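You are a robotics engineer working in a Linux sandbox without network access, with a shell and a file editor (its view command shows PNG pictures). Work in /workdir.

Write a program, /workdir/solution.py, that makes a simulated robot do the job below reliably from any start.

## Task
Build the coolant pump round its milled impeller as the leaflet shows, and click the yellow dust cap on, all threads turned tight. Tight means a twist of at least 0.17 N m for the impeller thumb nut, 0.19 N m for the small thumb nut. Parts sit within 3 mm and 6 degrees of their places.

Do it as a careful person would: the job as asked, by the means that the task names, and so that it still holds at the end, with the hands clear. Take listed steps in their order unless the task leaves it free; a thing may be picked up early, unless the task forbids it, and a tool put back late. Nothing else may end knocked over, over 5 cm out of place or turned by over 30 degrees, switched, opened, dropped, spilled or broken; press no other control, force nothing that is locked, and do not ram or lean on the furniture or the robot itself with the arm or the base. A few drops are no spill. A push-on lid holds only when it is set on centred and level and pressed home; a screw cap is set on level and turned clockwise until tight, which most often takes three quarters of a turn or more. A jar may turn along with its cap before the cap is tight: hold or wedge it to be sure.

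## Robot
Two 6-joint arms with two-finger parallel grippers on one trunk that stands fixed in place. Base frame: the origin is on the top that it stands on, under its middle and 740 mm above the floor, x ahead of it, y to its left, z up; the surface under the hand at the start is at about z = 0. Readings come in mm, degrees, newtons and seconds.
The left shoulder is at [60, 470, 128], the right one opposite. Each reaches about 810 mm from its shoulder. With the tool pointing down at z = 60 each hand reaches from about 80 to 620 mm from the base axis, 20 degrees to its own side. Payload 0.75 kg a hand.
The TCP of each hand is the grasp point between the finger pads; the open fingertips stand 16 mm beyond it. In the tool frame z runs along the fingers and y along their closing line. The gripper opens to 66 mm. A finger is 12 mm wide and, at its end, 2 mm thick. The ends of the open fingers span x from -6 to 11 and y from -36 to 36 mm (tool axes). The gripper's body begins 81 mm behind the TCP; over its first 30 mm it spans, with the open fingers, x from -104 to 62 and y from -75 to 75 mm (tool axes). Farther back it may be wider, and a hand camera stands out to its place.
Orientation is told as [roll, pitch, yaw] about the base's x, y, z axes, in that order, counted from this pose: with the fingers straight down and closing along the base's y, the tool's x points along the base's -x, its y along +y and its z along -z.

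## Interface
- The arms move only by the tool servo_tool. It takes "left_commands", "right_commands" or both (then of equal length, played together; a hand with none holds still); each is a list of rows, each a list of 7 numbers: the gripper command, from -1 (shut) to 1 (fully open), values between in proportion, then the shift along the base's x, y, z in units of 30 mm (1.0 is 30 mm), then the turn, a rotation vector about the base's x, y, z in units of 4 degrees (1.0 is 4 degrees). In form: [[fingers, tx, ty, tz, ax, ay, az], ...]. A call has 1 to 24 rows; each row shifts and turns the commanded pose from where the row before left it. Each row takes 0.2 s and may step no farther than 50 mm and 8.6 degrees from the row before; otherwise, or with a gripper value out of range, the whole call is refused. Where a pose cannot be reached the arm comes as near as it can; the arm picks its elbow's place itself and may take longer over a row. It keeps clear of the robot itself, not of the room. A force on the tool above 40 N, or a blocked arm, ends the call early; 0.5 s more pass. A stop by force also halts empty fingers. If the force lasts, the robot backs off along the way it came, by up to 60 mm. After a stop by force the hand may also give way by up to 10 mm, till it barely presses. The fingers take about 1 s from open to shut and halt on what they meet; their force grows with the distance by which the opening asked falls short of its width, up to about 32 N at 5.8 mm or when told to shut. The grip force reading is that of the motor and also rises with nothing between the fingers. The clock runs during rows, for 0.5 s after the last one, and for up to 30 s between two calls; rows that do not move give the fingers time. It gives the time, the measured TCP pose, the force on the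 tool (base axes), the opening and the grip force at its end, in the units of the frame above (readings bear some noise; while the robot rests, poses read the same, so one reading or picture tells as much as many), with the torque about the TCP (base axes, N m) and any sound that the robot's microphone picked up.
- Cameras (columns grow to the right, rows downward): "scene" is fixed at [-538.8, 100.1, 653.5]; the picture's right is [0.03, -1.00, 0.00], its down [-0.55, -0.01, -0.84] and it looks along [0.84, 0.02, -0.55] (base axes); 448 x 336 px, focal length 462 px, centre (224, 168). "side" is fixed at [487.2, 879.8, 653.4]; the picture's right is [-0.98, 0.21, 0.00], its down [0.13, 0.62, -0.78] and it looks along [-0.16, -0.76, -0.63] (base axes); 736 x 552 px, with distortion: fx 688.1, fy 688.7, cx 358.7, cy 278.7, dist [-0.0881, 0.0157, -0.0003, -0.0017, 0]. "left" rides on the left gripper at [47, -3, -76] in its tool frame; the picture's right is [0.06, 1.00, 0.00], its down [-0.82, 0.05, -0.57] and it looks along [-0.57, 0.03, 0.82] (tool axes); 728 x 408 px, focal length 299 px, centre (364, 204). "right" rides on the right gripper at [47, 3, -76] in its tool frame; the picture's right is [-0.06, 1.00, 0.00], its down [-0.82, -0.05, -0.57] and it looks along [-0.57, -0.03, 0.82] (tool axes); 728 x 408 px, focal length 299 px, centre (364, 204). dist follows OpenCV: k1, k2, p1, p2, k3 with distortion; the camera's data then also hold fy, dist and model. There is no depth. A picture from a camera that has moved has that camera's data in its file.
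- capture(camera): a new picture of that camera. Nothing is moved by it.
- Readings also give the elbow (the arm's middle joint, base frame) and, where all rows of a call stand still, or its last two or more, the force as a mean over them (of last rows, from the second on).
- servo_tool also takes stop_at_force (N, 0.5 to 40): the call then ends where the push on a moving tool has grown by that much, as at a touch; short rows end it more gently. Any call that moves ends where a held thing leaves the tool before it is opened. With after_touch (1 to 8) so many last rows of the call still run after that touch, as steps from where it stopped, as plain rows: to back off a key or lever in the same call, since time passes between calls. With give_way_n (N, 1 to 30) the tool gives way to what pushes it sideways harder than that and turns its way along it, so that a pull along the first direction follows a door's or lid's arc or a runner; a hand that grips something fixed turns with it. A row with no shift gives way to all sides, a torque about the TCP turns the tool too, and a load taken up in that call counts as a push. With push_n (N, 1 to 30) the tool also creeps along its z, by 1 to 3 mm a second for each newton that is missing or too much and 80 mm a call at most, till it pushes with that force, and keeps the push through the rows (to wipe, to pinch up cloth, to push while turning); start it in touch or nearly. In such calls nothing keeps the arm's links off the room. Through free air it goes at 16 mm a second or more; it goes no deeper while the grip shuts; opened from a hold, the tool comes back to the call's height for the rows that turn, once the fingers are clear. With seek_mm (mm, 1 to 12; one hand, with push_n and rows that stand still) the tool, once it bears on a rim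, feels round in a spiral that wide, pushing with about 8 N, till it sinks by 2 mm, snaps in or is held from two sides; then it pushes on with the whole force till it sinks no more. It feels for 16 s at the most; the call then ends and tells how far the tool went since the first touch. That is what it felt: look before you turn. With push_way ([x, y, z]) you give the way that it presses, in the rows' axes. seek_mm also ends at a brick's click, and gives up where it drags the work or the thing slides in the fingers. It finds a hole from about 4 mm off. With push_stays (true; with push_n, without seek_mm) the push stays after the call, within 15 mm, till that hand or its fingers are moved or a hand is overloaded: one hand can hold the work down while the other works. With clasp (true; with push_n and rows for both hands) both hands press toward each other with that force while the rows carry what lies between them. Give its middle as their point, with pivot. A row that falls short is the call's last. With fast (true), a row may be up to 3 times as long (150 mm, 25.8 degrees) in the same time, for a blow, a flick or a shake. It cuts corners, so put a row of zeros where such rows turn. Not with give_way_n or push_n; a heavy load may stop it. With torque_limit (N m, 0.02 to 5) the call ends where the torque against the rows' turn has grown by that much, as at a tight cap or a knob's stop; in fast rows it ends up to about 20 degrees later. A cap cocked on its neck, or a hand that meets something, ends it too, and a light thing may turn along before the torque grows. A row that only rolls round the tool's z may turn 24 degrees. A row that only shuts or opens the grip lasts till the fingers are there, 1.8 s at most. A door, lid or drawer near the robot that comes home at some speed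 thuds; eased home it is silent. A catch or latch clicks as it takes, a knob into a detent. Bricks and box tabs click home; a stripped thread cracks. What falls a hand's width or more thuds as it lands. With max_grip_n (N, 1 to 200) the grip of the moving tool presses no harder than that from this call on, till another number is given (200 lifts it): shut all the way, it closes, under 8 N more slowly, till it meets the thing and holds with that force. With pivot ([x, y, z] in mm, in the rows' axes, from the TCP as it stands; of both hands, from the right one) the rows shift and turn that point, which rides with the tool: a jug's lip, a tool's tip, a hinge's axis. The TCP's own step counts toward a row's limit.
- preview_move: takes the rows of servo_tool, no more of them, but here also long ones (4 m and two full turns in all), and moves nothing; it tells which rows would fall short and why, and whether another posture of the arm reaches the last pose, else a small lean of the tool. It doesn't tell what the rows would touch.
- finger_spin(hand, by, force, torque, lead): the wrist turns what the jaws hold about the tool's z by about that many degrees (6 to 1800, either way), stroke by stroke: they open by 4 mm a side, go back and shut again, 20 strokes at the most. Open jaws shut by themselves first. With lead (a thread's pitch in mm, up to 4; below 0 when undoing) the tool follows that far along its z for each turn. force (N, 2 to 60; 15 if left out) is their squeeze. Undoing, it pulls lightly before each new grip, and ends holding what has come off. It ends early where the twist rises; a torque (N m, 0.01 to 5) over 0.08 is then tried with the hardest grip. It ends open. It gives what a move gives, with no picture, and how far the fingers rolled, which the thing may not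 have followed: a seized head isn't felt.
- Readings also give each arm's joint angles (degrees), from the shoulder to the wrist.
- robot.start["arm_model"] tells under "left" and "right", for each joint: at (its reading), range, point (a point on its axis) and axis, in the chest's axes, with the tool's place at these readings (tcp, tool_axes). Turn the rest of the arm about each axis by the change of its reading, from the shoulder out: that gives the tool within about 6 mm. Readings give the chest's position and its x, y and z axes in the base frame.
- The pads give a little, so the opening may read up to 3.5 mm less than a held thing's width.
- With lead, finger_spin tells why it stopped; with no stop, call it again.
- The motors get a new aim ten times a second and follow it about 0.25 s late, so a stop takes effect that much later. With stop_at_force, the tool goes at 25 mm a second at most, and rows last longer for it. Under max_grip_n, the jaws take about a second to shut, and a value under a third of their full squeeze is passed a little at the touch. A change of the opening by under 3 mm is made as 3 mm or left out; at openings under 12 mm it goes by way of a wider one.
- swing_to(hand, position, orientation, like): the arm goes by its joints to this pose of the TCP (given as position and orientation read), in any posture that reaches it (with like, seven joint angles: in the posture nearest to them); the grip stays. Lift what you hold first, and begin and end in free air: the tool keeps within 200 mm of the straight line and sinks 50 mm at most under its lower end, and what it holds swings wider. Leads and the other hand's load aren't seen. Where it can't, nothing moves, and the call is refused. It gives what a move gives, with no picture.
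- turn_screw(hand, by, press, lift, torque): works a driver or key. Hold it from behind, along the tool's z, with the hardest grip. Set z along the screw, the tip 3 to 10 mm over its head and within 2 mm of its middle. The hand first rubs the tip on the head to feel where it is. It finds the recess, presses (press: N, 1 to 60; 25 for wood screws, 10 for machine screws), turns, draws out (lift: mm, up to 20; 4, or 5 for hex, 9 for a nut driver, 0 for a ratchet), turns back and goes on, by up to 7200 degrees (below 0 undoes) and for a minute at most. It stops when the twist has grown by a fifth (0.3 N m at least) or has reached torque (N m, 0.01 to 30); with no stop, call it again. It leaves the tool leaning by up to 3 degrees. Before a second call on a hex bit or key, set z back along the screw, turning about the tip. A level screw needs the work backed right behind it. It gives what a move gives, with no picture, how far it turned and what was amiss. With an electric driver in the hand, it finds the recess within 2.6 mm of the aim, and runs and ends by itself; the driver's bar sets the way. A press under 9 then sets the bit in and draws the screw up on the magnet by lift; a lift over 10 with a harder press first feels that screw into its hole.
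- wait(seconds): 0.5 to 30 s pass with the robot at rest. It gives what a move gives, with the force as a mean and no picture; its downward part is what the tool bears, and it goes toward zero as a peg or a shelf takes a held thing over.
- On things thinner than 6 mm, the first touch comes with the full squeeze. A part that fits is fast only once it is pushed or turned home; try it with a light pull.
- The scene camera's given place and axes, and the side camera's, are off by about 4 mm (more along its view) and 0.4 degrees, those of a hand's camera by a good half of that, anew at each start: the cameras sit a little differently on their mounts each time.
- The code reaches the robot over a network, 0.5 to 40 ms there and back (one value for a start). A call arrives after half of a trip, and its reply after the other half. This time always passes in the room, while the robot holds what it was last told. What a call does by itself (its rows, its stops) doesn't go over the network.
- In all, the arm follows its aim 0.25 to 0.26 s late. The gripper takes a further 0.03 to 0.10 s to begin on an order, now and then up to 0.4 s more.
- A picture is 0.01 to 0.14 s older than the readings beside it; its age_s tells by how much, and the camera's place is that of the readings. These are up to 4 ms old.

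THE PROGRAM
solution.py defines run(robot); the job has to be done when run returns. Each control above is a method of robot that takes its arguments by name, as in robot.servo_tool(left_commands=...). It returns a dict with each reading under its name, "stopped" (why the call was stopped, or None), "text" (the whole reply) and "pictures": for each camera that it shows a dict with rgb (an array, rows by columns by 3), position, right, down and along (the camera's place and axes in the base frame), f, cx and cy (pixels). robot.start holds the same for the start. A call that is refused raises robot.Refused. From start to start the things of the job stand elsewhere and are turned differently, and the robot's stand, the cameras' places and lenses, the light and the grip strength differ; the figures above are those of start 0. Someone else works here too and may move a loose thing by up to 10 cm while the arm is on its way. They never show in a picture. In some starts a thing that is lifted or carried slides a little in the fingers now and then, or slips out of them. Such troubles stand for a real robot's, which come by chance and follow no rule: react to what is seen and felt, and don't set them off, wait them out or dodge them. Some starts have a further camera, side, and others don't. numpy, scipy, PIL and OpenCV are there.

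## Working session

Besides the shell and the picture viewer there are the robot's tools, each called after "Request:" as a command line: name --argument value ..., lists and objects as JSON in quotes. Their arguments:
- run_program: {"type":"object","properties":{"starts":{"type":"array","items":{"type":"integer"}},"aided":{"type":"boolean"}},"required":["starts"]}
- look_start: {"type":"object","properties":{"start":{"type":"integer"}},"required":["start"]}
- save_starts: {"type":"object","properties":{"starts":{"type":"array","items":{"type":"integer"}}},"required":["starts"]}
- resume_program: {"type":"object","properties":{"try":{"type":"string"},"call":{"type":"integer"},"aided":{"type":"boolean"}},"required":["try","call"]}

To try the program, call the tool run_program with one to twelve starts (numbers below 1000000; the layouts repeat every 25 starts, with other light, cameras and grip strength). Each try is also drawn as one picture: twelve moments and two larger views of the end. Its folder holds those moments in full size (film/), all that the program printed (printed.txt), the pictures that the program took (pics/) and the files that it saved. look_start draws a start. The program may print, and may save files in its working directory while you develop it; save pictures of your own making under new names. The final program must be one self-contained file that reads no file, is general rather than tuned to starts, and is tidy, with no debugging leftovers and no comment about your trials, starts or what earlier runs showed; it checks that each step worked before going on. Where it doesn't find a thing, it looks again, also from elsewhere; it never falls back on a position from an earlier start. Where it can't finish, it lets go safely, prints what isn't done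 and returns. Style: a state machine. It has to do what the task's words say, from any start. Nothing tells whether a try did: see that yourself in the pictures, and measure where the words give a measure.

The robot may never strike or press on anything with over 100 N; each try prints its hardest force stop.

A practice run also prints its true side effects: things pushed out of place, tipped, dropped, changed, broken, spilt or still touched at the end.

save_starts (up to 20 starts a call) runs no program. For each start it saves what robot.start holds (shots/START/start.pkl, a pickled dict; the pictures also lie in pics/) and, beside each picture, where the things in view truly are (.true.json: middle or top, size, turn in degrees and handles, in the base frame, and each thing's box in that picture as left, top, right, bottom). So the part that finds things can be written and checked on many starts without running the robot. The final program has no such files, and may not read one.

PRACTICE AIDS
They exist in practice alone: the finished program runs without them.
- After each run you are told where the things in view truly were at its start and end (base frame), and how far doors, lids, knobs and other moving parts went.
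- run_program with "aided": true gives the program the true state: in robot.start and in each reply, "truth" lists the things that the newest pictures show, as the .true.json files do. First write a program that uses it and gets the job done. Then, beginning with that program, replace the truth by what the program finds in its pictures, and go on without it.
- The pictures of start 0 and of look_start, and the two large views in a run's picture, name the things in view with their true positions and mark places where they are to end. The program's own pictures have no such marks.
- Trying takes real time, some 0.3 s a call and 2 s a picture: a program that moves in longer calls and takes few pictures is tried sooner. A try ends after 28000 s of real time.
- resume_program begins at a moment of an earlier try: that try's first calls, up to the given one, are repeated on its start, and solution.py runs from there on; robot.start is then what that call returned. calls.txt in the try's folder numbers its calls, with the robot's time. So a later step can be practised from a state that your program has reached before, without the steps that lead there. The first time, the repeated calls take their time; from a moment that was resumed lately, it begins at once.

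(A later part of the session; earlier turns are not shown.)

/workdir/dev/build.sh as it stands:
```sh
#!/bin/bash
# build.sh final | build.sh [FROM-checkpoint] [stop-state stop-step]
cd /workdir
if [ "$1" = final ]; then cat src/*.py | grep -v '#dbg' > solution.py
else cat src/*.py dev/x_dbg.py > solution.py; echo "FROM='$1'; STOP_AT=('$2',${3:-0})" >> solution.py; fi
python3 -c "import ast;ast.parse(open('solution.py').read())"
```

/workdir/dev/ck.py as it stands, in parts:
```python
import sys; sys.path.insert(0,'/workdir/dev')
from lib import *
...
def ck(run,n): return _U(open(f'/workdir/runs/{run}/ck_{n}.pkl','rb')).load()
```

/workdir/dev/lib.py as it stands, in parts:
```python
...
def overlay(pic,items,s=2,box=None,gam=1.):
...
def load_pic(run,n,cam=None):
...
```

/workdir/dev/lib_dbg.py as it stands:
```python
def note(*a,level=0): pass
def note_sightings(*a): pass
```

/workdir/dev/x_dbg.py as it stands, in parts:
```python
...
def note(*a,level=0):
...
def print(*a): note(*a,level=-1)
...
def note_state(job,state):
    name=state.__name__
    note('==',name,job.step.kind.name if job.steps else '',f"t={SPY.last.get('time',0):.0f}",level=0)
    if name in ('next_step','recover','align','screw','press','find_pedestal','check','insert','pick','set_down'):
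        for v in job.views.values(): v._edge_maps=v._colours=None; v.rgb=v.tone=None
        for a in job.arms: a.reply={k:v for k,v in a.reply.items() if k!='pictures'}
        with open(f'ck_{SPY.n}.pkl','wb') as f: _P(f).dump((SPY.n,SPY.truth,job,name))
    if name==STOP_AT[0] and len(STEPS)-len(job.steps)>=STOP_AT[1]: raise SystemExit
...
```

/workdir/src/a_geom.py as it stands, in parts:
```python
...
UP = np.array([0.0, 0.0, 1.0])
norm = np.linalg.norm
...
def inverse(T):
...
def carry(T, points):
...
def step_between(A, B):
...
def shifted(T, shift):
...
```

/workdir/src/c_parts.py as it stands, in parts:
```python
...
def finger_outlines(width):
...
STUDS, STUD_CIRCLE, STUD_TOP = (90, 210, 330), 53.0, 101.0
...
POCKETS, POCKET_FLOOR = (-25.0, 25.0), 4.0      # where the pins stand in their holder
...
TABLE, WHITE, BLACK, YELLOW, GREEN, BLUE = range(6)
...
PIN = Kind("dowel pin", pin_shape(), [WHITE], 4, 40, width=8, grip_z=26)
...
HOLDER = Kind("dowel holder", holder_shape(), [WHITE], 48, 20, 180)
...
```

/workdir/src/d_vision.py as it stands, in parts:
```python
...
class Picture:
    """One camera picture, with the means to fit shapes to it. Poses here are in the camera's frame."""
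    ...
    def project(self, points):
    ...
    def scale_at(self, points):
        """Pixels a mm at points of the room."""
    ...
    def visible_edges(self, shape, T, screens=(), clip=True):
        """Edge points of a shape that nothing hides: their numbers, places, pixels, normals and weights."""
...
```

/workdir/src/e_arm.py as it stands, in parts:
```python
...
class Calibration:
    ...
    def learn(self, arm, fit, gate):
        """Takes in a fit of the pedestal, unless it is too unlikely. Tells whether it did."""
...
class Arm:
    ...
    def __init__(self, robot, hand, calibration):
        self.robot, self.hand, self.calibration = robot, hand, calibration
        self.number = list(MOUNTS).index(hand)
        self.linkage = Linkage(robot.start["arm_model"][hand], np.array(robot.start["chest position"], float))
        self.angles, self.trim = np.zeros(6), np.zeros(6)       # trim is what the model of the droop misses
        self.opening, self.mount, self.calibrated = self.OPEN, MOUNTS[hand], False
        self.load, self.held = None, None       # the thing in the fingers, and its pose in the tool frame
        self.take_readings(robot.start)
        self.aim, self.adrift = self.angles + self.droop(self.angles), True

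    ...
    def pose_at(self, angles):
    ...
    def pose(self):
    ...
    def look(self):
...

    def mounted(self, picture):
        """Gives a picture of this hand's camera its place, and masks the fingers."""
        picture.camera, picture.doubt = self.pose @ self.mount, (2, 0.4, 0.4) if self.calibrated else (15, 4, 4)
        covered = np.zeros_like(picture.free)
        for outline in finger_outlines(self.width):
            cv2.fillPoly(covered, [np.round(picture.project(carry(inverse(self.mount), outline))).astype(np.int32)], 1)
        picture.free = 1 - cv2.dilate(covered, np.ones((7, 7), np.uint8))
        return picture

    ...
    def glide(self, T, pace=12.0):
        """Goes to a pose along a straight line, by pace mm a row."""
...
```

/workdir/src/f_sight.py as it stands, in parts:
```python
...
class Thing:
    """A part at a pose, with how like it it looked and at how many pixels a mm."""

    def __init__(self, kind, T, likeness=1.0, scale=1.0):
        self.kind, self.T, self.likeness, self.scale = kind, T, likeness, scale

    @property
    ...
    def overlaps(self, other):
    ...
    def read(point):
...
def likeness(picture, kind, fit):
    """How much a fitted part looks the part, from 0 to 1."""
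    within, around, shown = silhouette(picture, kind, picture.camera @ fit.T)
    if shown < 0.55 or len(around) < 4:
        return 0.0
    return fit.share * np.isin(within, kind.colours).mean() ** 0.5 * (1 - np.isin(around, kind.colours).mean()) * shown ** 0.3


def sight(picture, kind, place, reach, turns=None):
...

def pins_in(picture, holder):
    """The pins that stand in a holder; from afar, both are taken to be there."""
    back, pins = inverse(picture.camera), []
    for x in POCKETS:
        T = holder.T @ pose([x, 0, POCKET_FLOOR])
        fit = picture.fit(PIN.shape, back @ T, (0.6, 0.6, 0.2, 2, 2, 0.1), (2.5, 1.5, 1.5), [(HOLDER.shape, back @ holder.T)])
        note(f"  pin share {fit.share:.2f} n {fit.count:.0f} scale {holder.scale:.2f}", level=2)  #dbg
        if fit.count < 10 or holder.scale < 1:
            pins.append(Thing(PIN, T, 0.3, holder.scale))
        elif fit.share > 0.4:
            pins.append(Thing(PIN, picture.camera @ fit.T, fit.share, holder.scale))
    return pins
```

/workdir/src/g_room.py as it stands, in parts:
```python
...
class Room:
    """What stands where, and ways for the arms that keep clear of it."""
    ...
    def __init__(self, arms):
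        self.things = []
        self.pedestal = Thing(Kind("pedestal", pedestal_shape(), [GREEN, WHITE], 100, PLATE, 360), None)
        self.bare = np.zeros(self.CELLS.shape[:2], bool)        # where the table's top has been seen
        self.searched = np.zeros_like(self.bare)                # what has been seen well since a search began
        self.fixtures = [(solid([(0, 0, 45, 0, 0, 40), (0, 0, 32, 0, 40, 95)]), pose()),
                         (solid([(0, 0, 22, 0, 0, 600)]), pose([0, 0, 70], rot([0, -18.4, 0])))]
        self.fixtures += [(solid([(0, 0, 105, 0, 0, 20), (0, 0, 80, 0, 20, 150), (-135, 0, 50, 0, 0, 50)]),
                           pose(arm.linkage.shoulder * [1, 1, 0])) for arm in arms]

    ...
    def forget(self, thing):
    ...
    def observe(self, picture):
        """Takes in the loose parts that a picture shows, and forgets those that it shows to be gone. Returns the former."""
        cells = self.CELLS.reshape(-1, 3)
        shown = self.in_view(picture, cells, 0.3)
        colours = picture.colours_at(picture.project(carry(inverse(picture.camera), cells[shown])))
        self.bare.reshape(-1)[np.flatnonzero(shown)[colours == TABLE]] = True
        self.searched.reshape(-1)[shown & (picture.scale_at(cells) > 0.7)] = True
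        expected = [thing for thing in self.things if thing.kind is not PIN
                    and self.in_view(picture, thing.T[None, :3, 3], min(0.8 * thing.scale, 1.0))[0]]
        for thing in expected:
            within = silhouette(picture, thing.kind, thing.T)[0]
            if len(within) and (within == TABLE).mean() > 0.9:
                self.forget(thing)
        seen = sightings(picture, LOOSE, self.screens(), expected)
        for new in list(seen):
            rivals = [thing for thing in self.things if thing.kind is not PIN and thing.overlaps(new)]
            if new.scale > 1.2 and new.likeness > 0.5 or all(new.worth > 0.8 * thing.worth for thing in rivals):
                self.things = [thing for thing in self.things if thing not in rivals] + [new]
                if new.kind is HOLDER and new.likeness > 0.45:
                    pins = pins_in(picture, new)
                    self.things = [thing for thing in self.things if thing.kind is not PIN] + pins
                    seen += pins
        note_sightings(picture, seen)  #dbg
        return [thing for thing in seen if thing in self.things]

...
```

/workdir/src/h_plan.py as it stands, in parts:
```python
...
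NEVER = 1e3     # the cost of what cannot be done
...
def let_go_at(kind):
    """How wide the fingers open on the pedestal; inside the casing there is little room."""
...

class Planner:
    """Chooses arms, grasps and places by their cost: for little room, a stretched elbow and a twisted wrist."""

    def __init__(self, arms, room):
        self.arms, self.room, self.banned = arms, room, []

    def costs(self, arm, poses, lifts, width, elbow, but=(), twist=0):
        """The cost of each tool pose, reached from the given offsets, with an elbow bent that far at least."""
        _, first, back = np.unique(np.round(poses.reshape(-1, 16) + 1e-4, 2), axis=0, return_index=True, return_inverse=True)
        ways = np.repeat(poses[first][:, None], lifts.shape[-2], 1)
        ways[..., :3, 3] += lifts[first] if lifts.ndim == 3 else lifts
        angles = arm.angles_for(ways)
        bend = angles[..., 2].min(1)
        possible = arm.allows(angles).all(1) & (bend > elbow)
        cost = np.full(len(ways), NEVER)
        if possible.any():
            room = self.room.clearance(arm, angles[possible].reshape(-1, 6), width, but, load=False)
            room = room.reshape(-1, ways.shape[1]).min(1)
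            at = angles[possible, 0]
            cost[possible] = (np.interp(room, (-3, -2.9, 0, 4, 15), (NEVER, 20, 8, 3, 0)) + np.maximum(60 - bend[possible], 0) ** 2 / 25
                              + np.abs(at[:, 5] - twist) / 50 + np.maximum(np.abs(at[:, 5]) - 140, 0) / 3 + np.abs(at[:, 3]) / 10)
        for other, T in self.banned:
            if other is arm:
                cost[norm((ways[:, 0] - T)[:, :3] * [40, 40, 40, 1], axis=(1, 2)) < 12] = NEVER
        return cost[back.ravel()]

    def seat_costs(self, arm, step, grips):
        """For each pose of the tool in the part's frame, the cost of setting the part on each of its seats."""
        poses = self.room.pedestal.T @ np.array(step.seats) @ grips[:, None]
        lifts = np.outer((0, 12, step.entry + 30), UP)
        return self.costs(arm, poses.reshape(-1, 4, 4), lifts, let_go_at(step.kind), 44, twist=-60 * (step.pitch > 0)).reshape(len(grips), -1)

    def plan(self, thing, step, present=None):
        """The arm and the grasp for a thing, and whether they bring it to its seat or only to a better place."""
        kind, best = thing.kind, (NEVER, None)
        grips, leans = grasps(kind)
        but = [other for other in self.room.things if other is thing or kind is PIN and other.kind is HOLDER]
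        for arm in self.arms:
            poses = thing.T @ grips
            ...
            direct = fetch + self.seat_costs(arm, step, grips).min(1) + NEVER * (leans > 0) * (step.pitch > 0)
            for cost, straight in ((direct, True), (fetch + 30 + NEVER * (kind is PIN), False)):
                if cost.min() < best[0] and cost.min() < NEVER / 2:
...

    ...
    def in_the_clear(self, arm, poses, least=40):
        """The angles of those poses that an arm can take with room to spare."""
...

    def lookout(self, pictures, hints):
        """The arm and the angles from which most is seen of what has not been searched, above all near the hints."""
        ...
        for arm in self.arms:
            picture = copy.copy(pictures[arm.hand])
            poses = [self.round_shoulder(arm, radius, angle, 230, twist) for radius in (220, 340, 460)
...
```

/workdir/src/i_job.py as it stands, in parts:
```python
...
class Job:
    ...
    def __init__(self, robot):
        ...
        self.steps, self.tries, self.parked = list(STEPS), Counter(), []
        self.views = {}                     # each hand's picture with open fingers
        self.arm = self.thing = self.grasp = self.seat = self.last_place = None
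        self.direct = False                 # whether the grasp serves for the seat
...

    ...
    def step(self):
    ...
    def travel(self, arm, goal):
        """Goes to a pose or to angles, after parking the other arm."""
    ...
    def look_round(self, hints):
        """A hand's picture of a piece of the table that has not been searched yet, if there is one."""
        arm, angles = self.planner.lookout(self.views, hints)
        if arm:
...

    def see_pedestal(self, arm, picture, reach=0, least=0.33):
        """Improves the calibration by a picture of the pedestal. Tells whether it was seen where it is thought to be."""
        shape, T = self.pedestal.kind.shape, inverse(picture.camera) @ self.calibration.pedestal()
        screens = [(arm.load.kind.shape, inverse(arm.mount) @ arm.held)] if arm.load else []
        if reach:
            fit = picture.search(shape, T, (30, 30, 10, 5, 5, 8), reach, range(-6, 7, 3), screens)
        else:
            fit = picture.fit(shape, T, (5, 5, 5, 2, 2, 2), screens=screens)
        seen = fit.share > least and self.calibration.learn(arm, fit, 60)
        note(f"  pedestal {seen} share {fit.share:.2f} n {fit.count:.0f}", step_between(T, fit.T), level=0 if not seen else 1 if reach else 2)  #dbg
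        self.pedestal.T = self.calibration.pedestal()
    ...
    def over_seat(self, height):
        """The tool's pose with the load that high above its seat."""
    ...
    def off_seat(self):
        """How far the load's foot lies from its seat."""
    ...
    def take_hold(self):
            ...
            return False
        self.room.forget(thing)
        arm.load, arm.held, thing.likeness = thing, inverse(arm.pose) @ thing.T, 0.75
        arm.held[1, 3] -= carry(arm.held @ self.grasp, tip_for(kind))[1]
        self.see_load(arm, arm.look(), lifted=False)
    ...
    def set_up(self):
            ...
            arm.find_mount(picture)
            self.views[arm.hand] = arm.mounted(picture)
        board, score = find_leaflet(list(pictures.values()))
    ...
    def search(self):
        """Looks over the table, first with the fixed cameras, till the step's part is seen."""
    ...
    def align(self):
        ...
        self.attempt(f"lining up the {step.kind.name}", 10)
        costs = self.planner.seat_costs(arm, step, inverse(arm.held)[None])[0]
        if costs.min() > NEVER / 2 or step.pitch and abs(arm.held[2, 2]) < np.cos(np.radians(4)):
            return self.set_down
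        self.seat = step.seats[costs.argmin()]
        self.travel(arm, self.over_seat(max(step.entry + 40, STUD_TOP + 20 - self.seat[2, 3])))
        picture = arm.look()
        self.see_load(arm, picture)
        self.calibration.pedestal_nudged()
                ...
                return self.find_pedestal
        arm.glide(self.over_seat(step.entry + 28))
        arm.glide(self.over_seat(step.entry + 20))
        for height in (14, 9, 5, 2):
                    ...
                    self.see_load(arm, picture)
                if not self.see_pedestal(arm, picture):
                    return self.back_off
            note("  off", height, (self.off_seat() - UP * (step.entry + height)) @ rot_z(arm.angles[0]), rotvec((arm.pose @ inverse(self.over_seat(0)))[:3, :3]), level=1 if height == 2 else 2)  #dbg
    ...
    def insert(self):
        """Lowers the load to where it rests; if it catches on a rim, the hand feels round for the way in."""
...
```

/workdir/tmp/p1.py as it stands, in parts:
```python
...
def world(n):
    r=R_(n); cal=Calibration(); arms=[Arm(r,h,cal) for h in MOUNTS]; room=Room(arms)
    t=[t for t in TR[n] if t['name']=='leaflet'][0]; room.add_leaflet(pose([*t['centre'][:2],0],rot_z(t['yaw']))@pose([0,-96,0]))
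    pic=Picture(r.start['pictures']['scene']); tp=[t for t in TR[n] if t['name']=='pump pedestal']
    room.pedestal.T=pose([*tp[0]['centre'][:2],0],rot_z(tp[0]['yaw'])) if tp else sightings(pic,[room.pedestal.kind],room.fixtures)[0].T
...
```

```bash
cd /workdir; time python3 tmp/p1.py
```

```text
 0 l-16:11 l +0: 4 l-16: 9 l-30:17 l +0: 2 l +0: 2 l -8:11 l-16: 6 l +0: 2 l +0: 3 l +0: 2 l -8: 3 1s
 1 l +0: 4 l +0: 4 l -8: 4 l-24:10 l +0: 2 l +0: 3 l +0:10 l +0: 2 l +0: 3 l +0: 4 l +0: 2 l-24:13 1s
 2 l +0: 4 l +0: 4 r-16:10 r-16: 6 l +0: 3 l +0: 3 l +0: 9 l -8: 3 l +0: 6 l +0: 3 r +0:24 r-16: 7 1s
 3 l +0: 4 l -8: 5 l-16: 7   ?     l +0: 2 l +0: 3 l +0: 8 r-16: 9 r +0:30>l5 l +0: 3 r +0:10 r-16: 7 2s
 4 l -8: 8 l +0: 4 l -8: 2 r-16: 6 l-24:15 l +0: 3 l +0: 8 r-16: 6 l +0: 6 r +0:30>l3 l +0: 2 r-16: 7 2s
 5 l +0: 5 l +0: 4 l -8: 2 l-16: 6 l +0: 2 l +0: 3 l +0: 8 r-16:10 r +0:30>l3 l +0: 3 r +8:32>l2 r-16: 8 2s
 6 l +0: 4 l +0: 4 r -8: 4 r -8: 2 l +0: 2 l +0: 3 l +0: 9 r -8: 3 r +0: 1 l +0: 3 l +0: 2 r +8: 6 1s
 7 l +0: 4   ?     r-16: 9 r-16: 6 l +0: 2 l +0: 3 l -8:12 r-16: 6 r +0:31>l6 r +0:30>l3 r +0:10 r-16: 8 2s
 8 l +0: 5 l +0: 4 l-24:13 l-30:15 l +0: 2 l +0: 3 l +0:10 l-16: 7 l +0: 3 l +0: 3 l +0: 3 l -8: 7 1s
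 9 l +0: 4 l +0: 4 l -8: 2 l-16: 5 l +0: 2 l -8:33>l2 l +0:10 r-30:24 l +0: 3 l +0: 3 r +8:32>l2 l +0: 2 2s
10 l +0: 4 l +0: 5 r-16:10 r-16: 6 l +0: 2 l +0: 3 l-16:22 r-16: 8 l +0: 6 r +0:30>l3 l +0: 2 l +0: 2 2s
11 l +0: 4 l +0: 4 l +0: 1 l +0: 1 l-16: 8 l +0: 2 l +0: 7 l-16: 7 l +0: 3 r +0:31>l3 r +0:30>l2 l +0: 2 2s
12 l +0: 4 l +0: 4 l -8: 2 r-16: 6 l +0: 3 r -8:31>l3 l +0: 8 r-16: 9 r +0:30>l5 l +0: 3 r +0:10 r-16: 7 2s
13 l +0: 4 l +0: 4 r-16:10 r-16: 6 l +0: 2 l -8:32>l2 l +0:11 r-16: 6 r +0:30>l6 r +0:31>l3 l +0: 3 r-16: 7 2s
14 r +0: 7 l +0: 5 r +0: 1 r +0: 1 l -8: 4 r +0: 3 l +0:11 r +0: 2 l +0:30>r2 r +0: 6 r +0: 2 r +8: 5 2s
15 l +0: 4 l +0: 5 r-30:24 r-16: 7 l +0: 2 l +0: 3 l +0: 8 l +0: 2 r -8:31>l1 l +0: 2 r +0:30>l2 l-16: 8 2s
16 l +0: 6 l +0: 4 r-30:25 r-16: 7 l +0: 2 l +0: 3 l +0:10 l-16: 8 l +0: 1 l +0: 2 r +0:30>l2 r-24:14 2s
17 l +0: 5 l +0: 4 l-16: 9 l-24:11 l +0: 2 l-16:34>l3 l +0:10 l-16: 6 r +0:30>l2 r +8:34>l3 r +0:30>l2 l +0: 2 3s
18 l +0: 4 l +0: 4 l -8: 4 l-16: 7 l +0: 2 l +0: 3 l +0:10 l -8: 3 l +0: 3 l +0: 6 r +0:30>l2 l +0: 3 2s
19 l-16: 9 l +0: 4 r-16: 9 r-16: 6 l +0: 2 l -8:34>l3 l +0: 8 l -8: 4 l +0: 6 l +0: 3 r +0:10 r-16: 7 2s
20 l +0: 4 l +0: 4 l -8: 3 l-16: 8 l +0: 2 l +0: 7 l +0:11 l +0: 2 l +0: 2 l +0: 3 r +0:30>l2 r-30:25 2s
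21 l +0: 4 l +0: 4 r -8: 3 r -8: 5 l +0: 2 l +0: 3 l-16:12 r -8: 3 r +0: 2 l +0: 3 r +0: 3 r -8: 3 1s
22 l +0: 4 l +0: 4 l -8: 2 l-16: 5 l +0: 2 l +0: 3 l +0: 8 r-16: 9 l +0: 6 r +0:30>l3 r +0:11 r-16: 9 2s
23 l +0: 4 l +0: 4 r-30:25 r-16: 6 l +0: 2 l +0: 3 l +0: 8 l-16: 7 l +0: 1 l +0: 2 r +0:30>l2 r-24:14 2s
24 l +0: 6 l +0: 4 r-30:23 r-16: 7 l +0: 2 l +0: 3 l +0: 8 l-16:10 r +0:30>l1 l +0: 2 l +0: 2 r-24:15 2s
real	1m50.843s
user	1m49.161s
sys	0m0.709s
```

```bash
cd /workdir; for r in 018_start0 018_start16; do dev/lg $r 2 | grep -E "  off |== (align|back_off)|pedestal False" | cut -c1-110 | head -75; done
```

```text
[46] == align shaft seal t=0
[51]   off 14 [ 0.4 -0.1 -1.2] [-0.1 -0.2 -0.4]
[53]   off 9 [ 1.  -0.3  0.4] [-0.1 -0.2 -0.4]
[55]   off 5 [ 0.1 -0.4 -0.3] [-0.3 -0.3 -0.5]
[57]   off 2 [-0.4 -0.4 -0.5] [-0.3 -0.2 -0.5]
[94] == align bronze spacer t=0
[99]   off 14 [-0.9  0.1 -0.8] [-0.2 -0.1  0.3]
[101]   off 9 [0.7 0.1 1. ] [-0.2 -0.1  0.2]
[103]   off 5 [0.5 0.3 0.2] [-0.3 -0.2  0.3]
[105]   off 2 [-0.8  0.3 -1.1] [-0.2 -0.1  0.3]
[136] == align dowel pin t=0
[141]   off 14 [ 0.9  0.  -0.8] [-0.1  0.1  0.1]
[143]   off 9 [0.2 0.5 0.1] [-0.   0.1  0.2]
[145]   off 5 [-0.5  0.6  0.9] [-0.   0.1  0.2]
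[147]   off 2 [ 0.4 -0.2 -0.1] [-0.   0.   0.3]
[171] == align dowel pin t=0
[176]   off 14 [-1.4 -0.3  0.1] [ 0.2 -0.1 -0.5]
[178]   off 9 [-0.  -0.4  0.1] [ 0.2 -0.2 -0.5]
[180]   off 5 [ 0.5 -0.3 -1.3] [-0.1 -0.4 -0.6]
[182]   off 2 [-0.6 -0.1 -0. ] [-0.1 -0.4 -0.6]
[207] == align impeller t=0
[212]   off 14 [-0.4 -0.3  0.6] [ 0.  -0.  -0.2]
[214]   off 9 [ 1.1 -0.   0.5] [-0.  -0.  -0.1]
[216]   off 5 [ 0.4  0.2 -0.5] [-0.  -0.1  0. ]
[218]   off 2 [0.7 0.3 0.7] [-0.1 -0.1  0. ]
[248] == align impeller thumb nut t=0
[253]   off 14 [ 0.6  0.4 -0.5] [-0.3 -0.2  0.1]
[255]   off 9 [-0.2  0.1  0.2] [-0.3 -0.2  0.1]
[257]   off 5 [0.6 0.2 0.3] [-0.4 -0.1  0.1]
[259]   off 2 [-0.8  0.  -0.1] [-0.4 -0.1  0.2]
[321] == align casing t=0
[326]   off 14 [ 0.2 -0.8 -0.9] [-0.3 -0.3 -0.1]
[328]   off 9 [ 0.1 -0.4  0.4] [-0.3 -0.3 -0.2]
[330]   off 5 [ 0.1  0.4 -0.5] [-0.3 -0.3 -0.2]
[332]   off 2 [-0.6 -1.5  1. ] [-0.2 -0.2  0.1]
[332] == back_off casing t=0
[333] == align casing t=378
[338]   off 14 [-0.4 -1.   0.7] [-0.   0.   0.2]
[340]   off 9 [-0.5 -0.6 -0.9] [-0.1  0.1  0.1]
[342]   off 5 [ 0.6 -0.1 -0.4] [0.  0.1 0.2]
[344]   off 2 [0.3 0.1 0.1] [-0.   0.2  0.2]
[377] == align inlet cover t=0
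[382]   off 14 [1.  0.6 2.2] [-0.7 -0.5  0.2]
[384]   off 9 [-0.3  0.   0.2] [-0.7 -0.5  0.3]
[386]   off 5 [-0.1 -0.1  0.2] [-0.7 -0.5  0.3]
[388]   off 2 [0.1 0.  0.4] [-0.6 -0.5  0.4]
[414] == align small thumb nut t=0
[419]   off 14 [-0.1 -0.1  0.1] [-0.1 -0.1  0. ]
[421]   off 9 [-0.  -0.3  0.7] [-0.2 -0.1  0.1]
[423]   off 5 [ 0.4 -0.4 -0.4] [-0.2  1.   0.1]
[425]   off 2 [-0.2 -0.5 -1.5] [-0.2  0.9  0.1]
[487] == align small thumb nut t=0
[493]   off 14 [ 0.3 -0.3  0.1] [ 0.1 -0.1  0.5]
[495]   off 9 [-0.2 -0.5  0.6] [-0.  -0.2  0.5]
[497]   off 5 [-0.  -0.3 -0. ] [ 0.2 -0.3  0.6]
[499]   off 2 [-0.3 -0.2 -0.5] [ 0.2 -0.3  0.5]
[561] == align small thumb nut t=0
[566]   off 14 [ 1.   0.1 -0. ] [-0.  -0.1 -0.1]
[568]   off 9 [-0.8 -0.  -1.2] [-0.  -0.1 -0.1]
[570]   off 5 [0.  0.1 0.3] [ 0.  -0.4 -0.1]
[572]   off 2 [0.4 0.1 0.2] [ 0.  -0.4 -0.1]
[635] == align dust cap t=0
[640]   off 14 [0.  1.1 1.3] [-0.2 -0.  -0.2]
[642]   off 9 [ 0.5  0.5 -0.7] [-0.3  0.  -0.1]
[644]   off 5 [-0.8 -0.5 -0.8] [-0.2  0.1 -0.1]
[646]   off 2 [0.3 1.1 0.2] [-0.3  0.1 -0.1]
[37] == align shaft seal t=0
[42]   off 14 [ 0.7  0.4 -0.7] [ 0.1  0.3 -0.2]
[44]   off 9 [ 0.1 -0.3  0.2] [ 0.2  0.2 -0.2]
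[46]   off 5 [ 0.4 -0.3 -0.7] [ 0.2  0.1 -0.2]
[48]   off 2 [-0.5 -0.3 -0.5] [ 0.3  0.1 -0.4]
[82] == align bronze spacer t=0
[87]   off 14 [-0.8 -1.6  0. ] [ 0.2 -0.1 -0.2]
[89]   off 9 [0.1 0.4 2.2] [-0.1 -0.3 -0.2]
[91]   off 5 [-0.7 -0.2  0.6] [-0.  -0.3 -0.3]
[93]   off 2 [-0.3 -0.2  2.3] [-0.2 -0.4 -0.3]
[128] == align dowel pin t=0
[133]   off 14 [-0.9 -0.4 -1. ] [-0.4  0.3 -0.2]
[135]   off 9 [ 0.2 -1.  -0.3] [-0.6  0.3 -0.6]
[137]   off 5 [0.7 0.7 0. ] [-0.2  0.2 -0.3]
[139]   off 2 [-0.3  0.4 -2.4] [-0.3  0.4 -0.3]
[165] == align dowel pin t=0
[170]   off 14 [-1.   0.9 -0.9] [-0.7  0.   0.1]
[172]   off 9 [-0.2 -0.9 -1.5] [-0.9  0.2 -0. ]
[174]   off 5 [ 0.3 -0.4  0.2] [-1.1  0.2  0.1]
[176]   off 2 [ 0.4 -0.   0.9] [-0.9  0.2 -0. ]
[204] == align impeller t=0
[209]   off 14 [ 0.4  0.5 -0.2] [ 0.   0.  -0.1]
[211]   off 9 [-0.7 -0.4 -0.8] [ 0.1  0.1 -0.2]
[213]   off 5 [ 0.5 -0.4  0.1] [ 0.   0.  -0.4]
[215]   off 2 [-0.2  0.4 -0.4] [ 0.2  0.1 -0.4]
[244] == align impeller thumb nut t=0
[249]   off 14 [-0.1 -0.5  0.4] [ 0.2  0.3 -0. ]
[251]   off 9 [ 0.3 -0.3 -0. ] [ 0.2  0.3 -0.1]
[253]   off 5 [ 0.1  0.7 -0.7] [ 0.2  0.6 -0.1]
[255]   off 2 [-0.1  0.4 -1. ] [ 0.3  0.6 -0.1]
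[317] == align casing t=0
[323]   off 14 [ 0.3 -0.2  1.7] [0.2 0.2 0. ]
[325]   off 9 [-0.5  0.6 -1. ] [0.3 0.2 0. ]
[327]   off 5 [0.1 0.6 1.2] [0.  0.1 0.1]
[329]   off 2 [0.4 0.6 1. ] [-0.   0.1  0.1]
[366] == align inlet cover t=0
[371]   off 14 [ 0.4 -0.1  1.4] [-0.6 -0.2 -0.2]
[373]   pedestal False share 0.00 n 0 [0. 0. 0. 0. 0. 0.]
[373] == back_off inlet cover t=0
[374] == align inlet cover t=417
[376]   pedestal False share 0.00 n 0 [-0.9  1.8  0.   0.   0.   3. ]
[376]   pedestal False share 0.00 n 0 [-0.9  1.8  0.   0.   0.   3. ]
[381] == align inlet cover t=0
[386]   off 14 [ 0.  -0.3 -0.8] [0.2 0.2 0. ]
[388]   pedestal False share 0.00 n 0 [0. 0. 0. 0. 0. 0.]
[388] == back_off inlet cover t=0
[389] == align inlet cover t=436
[394]   off 14 [ 0.9 -2.1 -2.4] [-0.3  0.2 -0.4]
[396]   pedestal False share 0.00 n 0 [0. 0. 0. 0. 0. 0.]
[396] == back_off inlet cover t=0
[397] == align inlet cover t=442
[402]   off 14 [-0.7 -0.6 -0.4] [-0.2  0.4 -0.4]
[404]   pedestal False share 0.00 n 0 [0. 0. 0. 0. 0. 0.]
[404] == back_off inlet cover t=0
[405] == align inlet cover t=449
[410]   off 14 [ 0.2 -0.6 -0.3] [ 0.   0.2 -0.1]
[412]   pedestal False share 0.00 n 0 [0. 0. 0. 0. 0. 0.]
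[412] == back_off inlet cover t=0
[413] == align inlet cover t=455
[418]   off 14 [-1.  -0.5 -1.1] [ 0.2  0.4 -0.1]
[420]   pedestal False share 0.00 n 0 [0. 0. 0. 0. 0. 0.]
[420] == back_off inlet cover t=0
[421] == align inlet cover t=462
[423]   pedestal False share 0.00 n 0 [-1.6  4.2  0.   0.  -0.   6. ]
[423]   pedestal False share 0.00 n 0 [-1.6  4.2  0.  -0.  -0.   6. ]
[428] == align inlet cover t=0
[433]   off 14 [-0.1 -0.1  0.1] [ 0.5  0.1 -0. ]
[435]   pedestal False share 0.00 n 0 [0. 0. 0. 0. 0. 0.]
[435] == back_off inlet cover t=0
[436] == align inlet cover t=480
[438]   pedestal False share 0.00 n 0 [-2.1  1.2 -2.5  0.4  2.1  0. ]
[438]   pedestal False share 0.00 n 0 [-2.1  1.2 -2.5  0.4  2.1  0. ]
[443] == align inlet cover t=0
```

```bash
cd /workdir; python3 - <<'EOF'
import re
def sub(f,a,b,n=1):
    s=open(f).read(); assert s.count(a)>=1,(f,a); assert n==0 or s.count(a)==n,(f,a,s.count(a)); open(f,'w').write(s.replace(a,b))
sub('src/e_arm.py','''    def mounted(self, picture):
        """Gives a picture of this hand's camera its place, and masks the fingers."""''','''    def mounted(self, picture, width=None):
        """Gives a picture of this hand's camera its place, and masks the fingers."""''')
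sub('src/e_arm.py','finger_outlines(self.width):','finger_outlines(width or self.width):')
sub('src/e_arm.py','''        self.load, self.held = None, None       # the thing in the fingers, and its pose in the tool frame
''','''        self.load, self.held = None, None       # the thing in the fingers, and its pose in the tool frame
        self.view = None                        # a picture with open fingers, for judging what others would show
''')
sub('src/i_job.py','''        self.views = {}                     # each hand's picture with open fingers
''','')
sub('src/i_job.py','self.planner.lookout(self.views, hints)','self.planner.lookout(hints)')
sub('src/i_job.py','self.views[arm.hand] = arm.mounted(picture)','arm.view = arm.mounted(picture)')
sub('src/h_plan.py','def lookout(self, pictures, hints):','def lookout(self, hints):')
sub('src/h_plan.py','copy.copy(pictures[arm.hand])','copy.copy(arm.view)')
sub('dev/x_dbg.py','for v in job.views.values(): v._edge_maps=v._colours=None; v.rgb=v.tone=None','for v in [a.view for a in job.arms]: v._edge_maps=v._colours=None; v.rgb=v.tone=None')
sub('src/h_plan.py','''    def seat_costs(self, arm, step, grips):
        """For each pose of the tool in the part's frame, the cost of setting the part on each of its seats."""
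        poses = self.room.pedestal.T @ np.array(step.seats) @ grips[:, None]
        lifts = np.outer((0, 12, step.entry + 30), UP)
        return self.costs(arm, poses.reshape(-1, 4, 4), lifts, let_go_at(step.kind), 44, twist=-60 * (step.pitch > 0)).reshape(len(grips), -1)
''','''    def edges_in_view(self, arm, kind, grips, poses):
        """How much of the pedestal the camera sees past a part, for each grip of it and each pose of the tool."""
        picture, pedestal = arm.mounted(copy.copy(arm.view), kind.width), self.room.pedestal
        return np.array([picture.visible_edges(pedestal.kind.shape, inverse(T @ arm.mount) @ pedestal.T,
                                               [(kind.shape, inverse(grip @ arm.mount))])[4].sum()
                         for grip, T in zip(grips, poses)])

    def seat_costs(self, arm, step, grips, elbow=44):
        """For each pose of the tool in the part's frame, the cost of setting the part on each of its seats."""
        poses = (self.room.pedestal.T @ np.array(step.seats) @ grips[:, None]).reshape(-1, 4, 4)
        lifts = np.outer((0, 12, step.entry + 30), UP)
        cost = self.costs(arm, poses, lifts, let_go_at(step.kind), elbow, twist=-60 * (step.pitch > 0))
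        able = np.flatnonzero(cost < NEVER)
        if len(able):
            first, back = distinct(poses[able])
            edges = self.edges_in_view(arm, step.kind, grips[able[first] // len(step.seats)],
                                       pose(UP * (step.entry + 5)) @ poses[able[first]])
            cost[able] += np.interp(edges, (10, 20, 35), (25, 6, 0))[back]
        return cost.reshape(len(grips), -1)

    def overview(self, arm, T):
        """A pose near T from which an arm sees much of the pedestal past its load."""
        sight_line = (T @ arm.mount)[:3, 2] * [1, 1, 0]
        poses = [shifted(T, UP * up - sight_line / norm(sight_line) * back) for back in (0, 30, 60, 90) for up in (0, 30)]
        poses = [T] + [arm.pose_at(angles) for angles in self.in_the_clear(arm, poses[1:], 10)]
        edges = self.edges_in_view(arm, arm.load.kind, [inverse(arm.held)] * len(poses), poses)
        note("  overview", edges, level=1)  #dbg
        return poses[np.minimum(edges, 40).argmax()]
''')
sub('src/h_plan.py','''        _, first, back = np.unique(np.round(poses.reshape(-1, 16) + 1e-4, 2), axis=0, return_index=True, return_inverse=True)
''','''        first, back = distinct(poses)
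''')
sub('src/h_plan.py','return cost[back.ravel()]','return cost[back]')
sub('src/h_plan.py','''class Planner:
''','''def distinct(poses):
    """The numbers of the poses that differ, and for each pose which of them it is."""
    _, first, back = np.unique(np.round(poses.reshape(-1, 16) + 1e-4, 2), axis=0, return_index=True, return_inverse=True)
    return first, back.ravel()


class Planner:
''')
sub('src/h_plan.py','fetch + 30 + NEVER * (kind is PIN)','fetch + (60 if kind is PIN else 30)')
sub('tmp/p1.py',"room=Room(arms)\n","room=Room(arms)\n    for a in arms: a.view=a.mounted(Picture(r.start['pictures'][a.hand]))\n")
EOF
time python3 tmp/p1.py
```

```text
 0 l-16:11 l +0: 4 l-16: 9 l-30:17 l +0: 2 l +0: 2 l -8:11 l-16: 8 l +0: 2 l +0: 3 l +0: 2 l -8: 3 10s
 1 l +0: 4 l +0: 4 l -8: 4 l-24:10 l +0: 2 l +0: 3 l +0:10 l +0: 2 l +0: 3 l +0: 4 l +0: 2 l-24:13 9s
 2 l +0: 4 l +0: 4 r-16:10 r-16: 6 l +0: 3 l +0: 3 l +0: 9 l -8: 3 l +0: 6 l +0: 3 r +0:24 r-16: 7 10s
 3 l +0: 4 l -8: 5 l-16: 7   ?     l +0: 2 l +0: 3 l +0: 8 r-16:12 r +0:30>l5 l +0: 3 r +0:10 r-16: 7 11s
 4 l -8: 8 l +0: 4 l -8: 2 r-16: 6 l-24:15 l +0: 3 l +0: 8 r+16:11 l +0: 6 r +0:30>l3 l +0: 2 r-16: 7 12s
 5 l +0: 5 l +0: 4 l -8: 2 l-16: 6 l +0: 2 l +0: 3 l +0: 8 r+16:13 r +0:30>l3 l +0: 3 r +8:32>l2 r-16: 8 15s
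 6 l +0: 4 l +0: 4 r -8: 4 r -8: 2 l +0: 2 l +0: 3 l +0: 9 r +8: 6 r +0: 1 l +0: 3 l +0: 2 r +8: 6 12s
 7 l +0: 4   ?     r-16: 9 r-16: 6 l +0: 2 l +0: 3 l -8:12 r+16:11 r +0:31>l6 r +0:30>l3 r +0:10 r-16: 8 12s
 8 l +0: 5 l +0: 4 l-24:13 l-30:15 l +0: 2 l +0: 3 l +0:10 l-16: 8 l +0: 3 l +0: 3 l +0: 3 l -8: 7 9s
 9 l +0: 4 l +0: 4 l -8: 2 l-16: 5 l +0: 2 l -8:33>l2 l +0:10 r +0:30>l4 l +0: 3 l +0: 3 r +8:32>l2 l +0: 2 13s
10 l +0: 4 l +0: 5 r-16:10 r-16: 6 l +0: 2 l +0: 3 l-16:27 r-16:11 l +0: 6 r +0:30>l3 l +0: 2 l +0: 2 12s
11 l +0: 4 l +0: 4 l +0: 1 l +0: 1 l-16: 8 l +0: 2 l +0: 8 l-16: 8 l +0: 3 r +0:31>l3 r +0:30>l2 l +0: 2 13s
12 l +0: 4 l +0: 4 l -8: 2 r-16: 6 l +0: 3 r -8:31>l3 l +0: 8 r+16:11 r +0:30>l5 l +0: 3 r +0:10 r-16: 7 12s
13 l +0: 4 l +0: 4 r-16:10 r-16: 6 l +0: 2 l -8:32>l2 l +0:11 r+16:11 r +0:30>l6 r +0:31>l3 l +0: 3 r-16: 7 14s
14 r +0: 7 l +0: 5 r +0: 1 r +0: 1 l -8: 4 r +0: 3 l +0:11 r +0: 3 l +0:30>r2 r +0: 6 r +0: 2 r +8: 5 15s
15 l +0: 4 l +0: 5 r-30:24 r-16: 7 l +0: 2 l +0: 3 l +0: 8 l +0: 2 r -8:31>l1 l +0: 2 r +0:30>l2 l-16: 8 12s
16 l +0: 6 l +0: 4 r-30:25 r-16: 7 l +0: 2 l +0: 3 l +0:10 l-16:12 l +0: 1 l +0: 2 r +0:30>l2 r-24:14 10s
17 l +0: 5 l +0: 4 l-16: 9 l-24:11 l +0: 2 l-16:34>l3 l +0:10 l+16: 9 r +0:30>l2 r +8:34>l3 r +0:30>l2 l +0: 2 15s
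18 l +0: 4 l +0: 4 l -8: 4 l-16: 7 l +0: 2 l +0: 3 l +0:10 l -8: 5 l +0: 3 l +0: 6 r +0:30>l2 l +0: 3 10s
19 l-16: 9 l +0: 4 r-16: 9 r-16: 6 l +0: 2 l -8:34>l3 l +0: 8 l -8: 4 l +0: 6 l +0: 3 r +0:10 r-16: 7 11s
20 l +0: 4 l +0: 4 l -8: 3 l-16: 8 l +0: 2 l +0: 7 l +0:11 l +0: 3 l +0: 2 l +0: 3 r +0:30>l2 r-30:25 11s
21 l +0: 4 l +0: 4 r -8: 3 r -8: 5 l +0: 2 l +0: 3 l-16:16 r +8: 6 r +0: 2 l +0: 3 r +0: 3 r -8: 3 12s
22 l +0: 4 l +0: 4 l -8: 2 l-16: 5 l +0: 2 l +0: 3 l +0: 8 r+16:11 l +0: 6 r +0:30>l3 r +0:11 r-16: 9 12s
23 l +0: 4 l +0: 4 r-30:25 r-16: 6 l +0: 2 l +0: 3 l +0: 8 l-16: 8 l +0: 1 l +0: 2 r +0:30>l2 r-24:14 11s
24 l +0: 6 l +0: 4 r-30:23 r-16: 7 l +0: 2 l +0: 3 l +0: 8 l-16:12 r +0:30>l1 l +0: 2 l +0: 2 r-24:15 11s
real	5m54.046s
user	5m53.788s
sys	0m0.606s
```

```bash
cd /workdir; dev/lg 018_start16 2 | sed -n '/next_step inlet/,/back_off/p' | cut -c1-160; cat > tmp/c2.py <<'EOF'
import sys; sys.path.insert(0,'/workdir/dev')
from ck import *
_,tr,job,name=ck('018_start16',366); arm,step=job.arm,job.step
for a in job.arms: a.view=job.views[a.hand]
g=inverse(arm.held); poses=job.pedestal.T@np.array(step.seats)@g
print(job.planner.seat_costs(arm,step,g[None]), job.planner.seat_costs(arm,step,job.grasp[None]))
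for h in (5,9,20,40,60): print(h,job.planner.edges_in_view(arm,step.kind,[g]*3,pose(UP*(step.entry+h))@poses))
print(step_between(job.grasp,g))
EOF
python3 tmp/c2.py
```

```text
[351] == next_step inlet cover t=0
[351] == find inlet cover t=0
[351] == approach inlet cover t=0
[351]  plan left lean -16 direct True cost 9 [-70.   45.7  56.6  -4.2  60.3   3.9] [ 256.7 -103.2   -1.8]
[353]   sees inlet-cover 257,-103 0.83/1.3, dust-cap 381,-265 0.93/0.8, dowel-holder 234,-273 0.76/0.9, small-nut 410,-63 0.77/1.3
[353]  plan left lean -16 direct True cost 5 [-69.9  45.7  56.4  -4.3  60.4   4.1] [ 257.1 -103.2   -1. ]
[354] == pick inlet cover t=0
[358]   spot share 0.91 [ 0.2 -0.1  0.4 -0.1  0.   0. ]
[362]   at grasp [-1.2 -0.   1.  -0.1 -0.5 -0.1]
[364]   load share 0.88 [ 0.4 -0.   0.2 -0.2 -0.  -0. ] w 34.30
[366]   load first 0.77 other 0.78 [ 0.  0.  0. -0. -0.  0.]
[366]   load share 0.77 [-0.   0.  -0.   0.   0.2 -0. ] w 34.30
[366] == align inlet cover t=0
[368]   load share 0.85 [ 0.   0.1 -0.1 -0.1 -0.1  0. ] w 34.30
[368]   pedestal True share 0.86 n 5 [ 5.1 -2.6  1.6 -0.2 -2.3 -2.4]
[371]   off 14 [ 0.4 -0.1  1.4] [-0.6 -0.2 -0.2]
[373]   pedestal False share 0.00 n 0 [0. 0. 0. 0. 0. 0.]
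[373] == back_off inlet cover t=0
[[1000.     29.53   28.86]] [[1000.     29.38   28.7 ]]
5 [5.5 5.  3.8]
9 [5.  4.5 3. ]
20 [4.9 4.4 4.9]
40 [3.  3.  4.3]
60 [2.  2.  1.3]
[-1.6  -0.11  1.34  0.04 -0.31 -0.12]
```

```bash
cd /workdir; cat > tmp/c3.py <<'EOF'
import sys; sys.path.insert(0,'/workdir/dev')
from lib import *
ims=[]
for run,ns,pl in (('018_start23',(152,201,210,216,221),(107.3,17.9)),('018_start2',(168,),(104,21))):
    for n in ns:
        p,c=load_pic(run,n); T=inverse(p.camera)@pose([*pl,0]); uv=p.project(carry(T,[0,0,20])); print(n,uv,p.scale_at(np.array([*pl,20.])))
        u,v=np.clip(uv.astype(int),40,[p.width-40,p.height-40])
        f=p.search(PIN.shape,T,(20,20,2,.4,.4,.1),14); print('  ',f.share,f.count,step_between(T,f.T))
        col=np.array([[60,90,130],[255,255,255],[0,0,0],[0,255,255],[0,200,0],[255,0,0]],np.uint8)[p.colours]
        ims.append(np.vstack([overlay(p,[],3,(u-40,v-40,u+40,v+40)),overlay(p,[(PIN.shape,f.T)],3,(u-40,v-40,u+40,v+40)),cv2.resize(col[v-40:v+40,u-40:u+40],None,fx=3,fy=3,interpolation=0)]))
cv2.imwrite('tmp/o.png',np.hstack(ims))
EOF
python3 tmp/c3.py
```

```text
152 [362.12 120.29] 1.5617299464308183
   0.6928120219858867 34.900000000000006 [-0.1  -2.23 -0.07 -0.03 -0.16  0.  ]
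201 [509.16 222.88] 0.8146698567227775
   0.0 0 [ 18.97 -24.49   0.     0.     0.     0.  ]
210 [414.79 269.91] 0.720864530742234
   0.8453769586998184 34.900000000000006 [-1.85  0.1  -0.5   0.04 -0.05  0.  ]
216 [479.48 341.75] 0.5768426944800821
   0.789515722318098 35.6 [-0.46 -2.72 -0.05 -0.    0.01  0.  ]
221 [310.96 250.07] 0.7632206038873516
   0.7963676048885316 34.900000000000006 [-1.43 -3.14 -0.4  -0.06 -0.03 -0.  ]
168 [356.32 116.72] 1.5033846209375619
   0.8616115556377758 34.900000000000006 [-0.34 -0.96 -0.24 -0.08 -0.11  0.  ]
```

View /workdir/tmp/o.png

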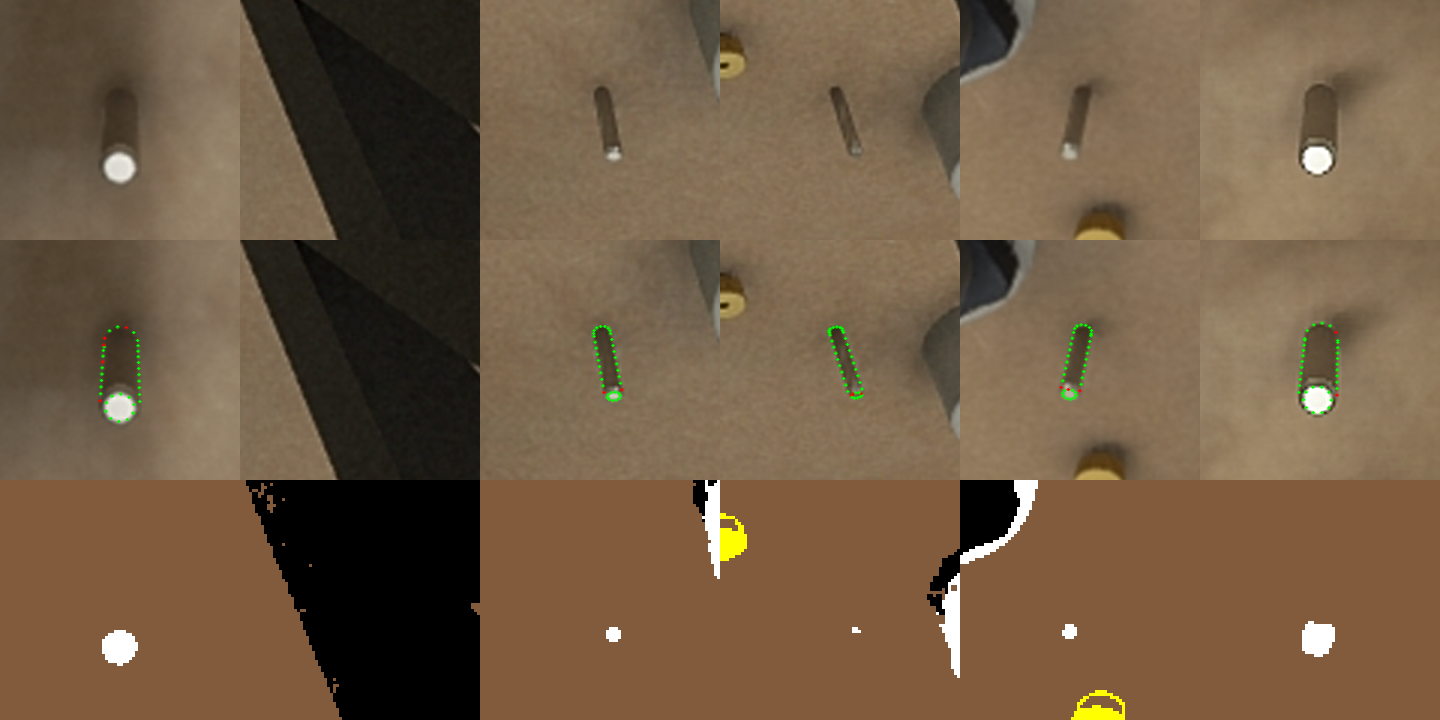

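```bash
cd /workdir; cat > dev/ed.py <<'EOF'
def sub(f,a,b,n=1):
    f='/workdir/'+f
    s=open(f).read(); assert s.count(a)>=1,(f,a); assert n==0 or s.count(a)==n,(f,a,s.count(a)); open(f,'w').write(s.replace(a,b))
EOF
python3 - <<'EOF'
import sys; sys.path.insert(0,'/workdir/dev')
from ed import sub
F='src/f_sight.py'
sub(F,'''    def __init__(self, kind, T, likeness=1.0, scale=1.0):
        self.kind, self.T, self.likeness, self.scale = kind, T, likeness, scale
''','''    def __init__(self, kind, T, likeness=1.0, scale=1.0, in_holder=False):
        self.kind, self.T, self.likeness, self.scale, self.in_holder = kind, T, likeness, scale, in_holder
''')
sub(F,'''        return 0.0
    return fit.share *''','''        return 0.0
    if kind is PIN:     # it mirrors the table
        return fit.share * (around == TABLE).mean()
    return fit.share *''')
sub(F,'''def pins_in(picture, holder):
    """The pins that stand in a holder; from afar, both are taken to be there."""''','''def pins_in(picture, holder, likely):
    """The pins that stand in a holder. Where the picture cannot tell, they are taken to be there if that is likely."""''')
sub(F,'''        if fit.count < 10 or holder.scale < 1:
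            pins.append(Thing(PIN, T, 0.3, holder.scale))
        elif fit.share > 0.4:
            pins.append(Thing(PIN, picture.camera @ fit.T, fit.share, holder.scale))
''','''        if likely and (fit.count < 10 or holder.scale < 1.1):
            pins.append(Thing(PIN, T, 0.3, holder.scale, True))
        elif fit.share > 0.45:
            pins.append(Thing(PIN, picture.camera @ fit.T, fit.share, holder.scale, True))
''')
F='src/g_room.py'
sub(F,'''        self.things = []
''','''        self.things, self.pins_left = [], len(POCKETS)
''')
sub(F,'''self.things if thing.kind is not PIN
                    and self.in_view''','''self.things if not thing.in_holder
                    and self.in_view''')
sub(F,'if len(within) and (within == TABLE).mean() > 0.9:','if thing.kind is not PIN and len(within) and (within == TABLE).mean() > 0.9:')
sub(F,'if thing.kind is not PIN and thing.overlaps(new)]','if not thing.in_holder and thing.overlaps(new)]')
sub(F,'''pins_in(picture, new)
                    self.things = [thing for thing in self.things if thing.kind is not PIN] + pins''','''pins_in(picture, new, self.pins_left > 0)
                    self.things = [thing for thing in self.things if not thing.in_holder] + pins''')
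sub('src/h_plan.py','other is thing or kind is PIN and other.kind is HOLDER','other is thing or thing.in_holder and other.kind is HOLDER')
F='src/i_job.py'
sub(F,'''        self.room.forget(thing)
        arm.load, arm.held, thing.likeness''','''        self.room.forget(thing)
        self.room.pins_left, thing.in_holder = self.room.pins_left - thing.in_holder, False
        arm.load, arm.held, thing.likeness''')
sub(F,'''    def see_pedestal(self, arm, picture, reach=0, least=0.33):
        """Improves the calibration by a picture of the pedestal. Tells whether it was seen where it is thought to be."""
''','''    def see_pedestal(self, arm, picture, reach=0, least=0.33, if_hidden=False):
        """Improves the calibration by a picture of the pedestal. Tells whether it was seen where it is thought to be."""
''')
sub(F,'''        if reach:
            fit = picture.search(shape, T, (30, 30, 10, 5, 5, 8), reach, range(-6, 7, 3), screens)
        else:
            fit = picture.fit(shape, T, (5, 5, 5, 2, 2, 2), screens=screens)
        seen = fit.share > least and self.calibration.learn(arm, fit, 60)
''','''        if reach < 20 and picture.visible_edges(shape, T, screens)[4].sum() < 18:
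            note("  pedestal hidden")  #dbg
            return if_hidden
        if reach > 10:
            fit = picture.search(shape, T, (30, 30, 10, 5, 5, 8), reach, range(-6, 7, 3), screens)
        else:
            fit = picture.fit(shape, T, (5, 5, 5, 2, 2, 2), screens=screens)
            if reach:
                fit = max(fit, picture.search(shape, T, (5, 5, 5, 2, 2, 2), reach, screens=screens), key=lambda f: f.worth)
        seen = fit.share > least and fit.count > 15 and self.calibration.learn(arm, fit, 60)
''')
sub(F,'''        costs = self.planner.seat_costs(arm, step, inverse(arm.held)[None])[0]
''','''        costs = self.planner.seat_costs(arm, step, inverse(arm.held)[None], elbow=35)[0]
''')
sub(F,'''        self.travel(arm, self.over_seat(max(step.entry + 40, STUD_TOP + 20 - self.seat[2, 3])))
        picture = arm.look()
''','''        high = max(step.entry + 40, STUD_TOP + 20 - self.seat[2, 3])
        self.travel(arm, self.planner.overview(arm, self.over_seat(high)))
        picture = arm.look()
''')
sub(F,'''        arm.glide(self.over_seat(step.entry + 28))
''','''        if norm(self.off_seat()[:2]) > 12:
            self.travel(arm, self.over_seat(high))
        arm.glide(self.over_seat(step.entry + 28))
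''')
sub(F,'''                if not self.see_pedestal(arm, picture):
''','''                if not self.see_pedestal(arm, picture, 8 * (height == 9), if_hidden=True):
''')
EOF
dev/build.sh; grep -n "steps\[0\]\|views" src/*.py | head
```

```text
src/h_plan.py:173:    def pedestal_views(self, arm):
src/i_job.py:24:        return self.steps[0]
src/i_job.py:71:    def fixed_views(self):
src/i_job.py:203:        pictures = self.fixed_views()
src/i_job.py:220:            for angles in self.planner.pedestal_views(arm):
src/i_job.py:254:        pictures = self.fixed_views()
src/i_job.py:461:        for angles in [None, *self.planner.pedestal_views(arm)[:3]]:
```

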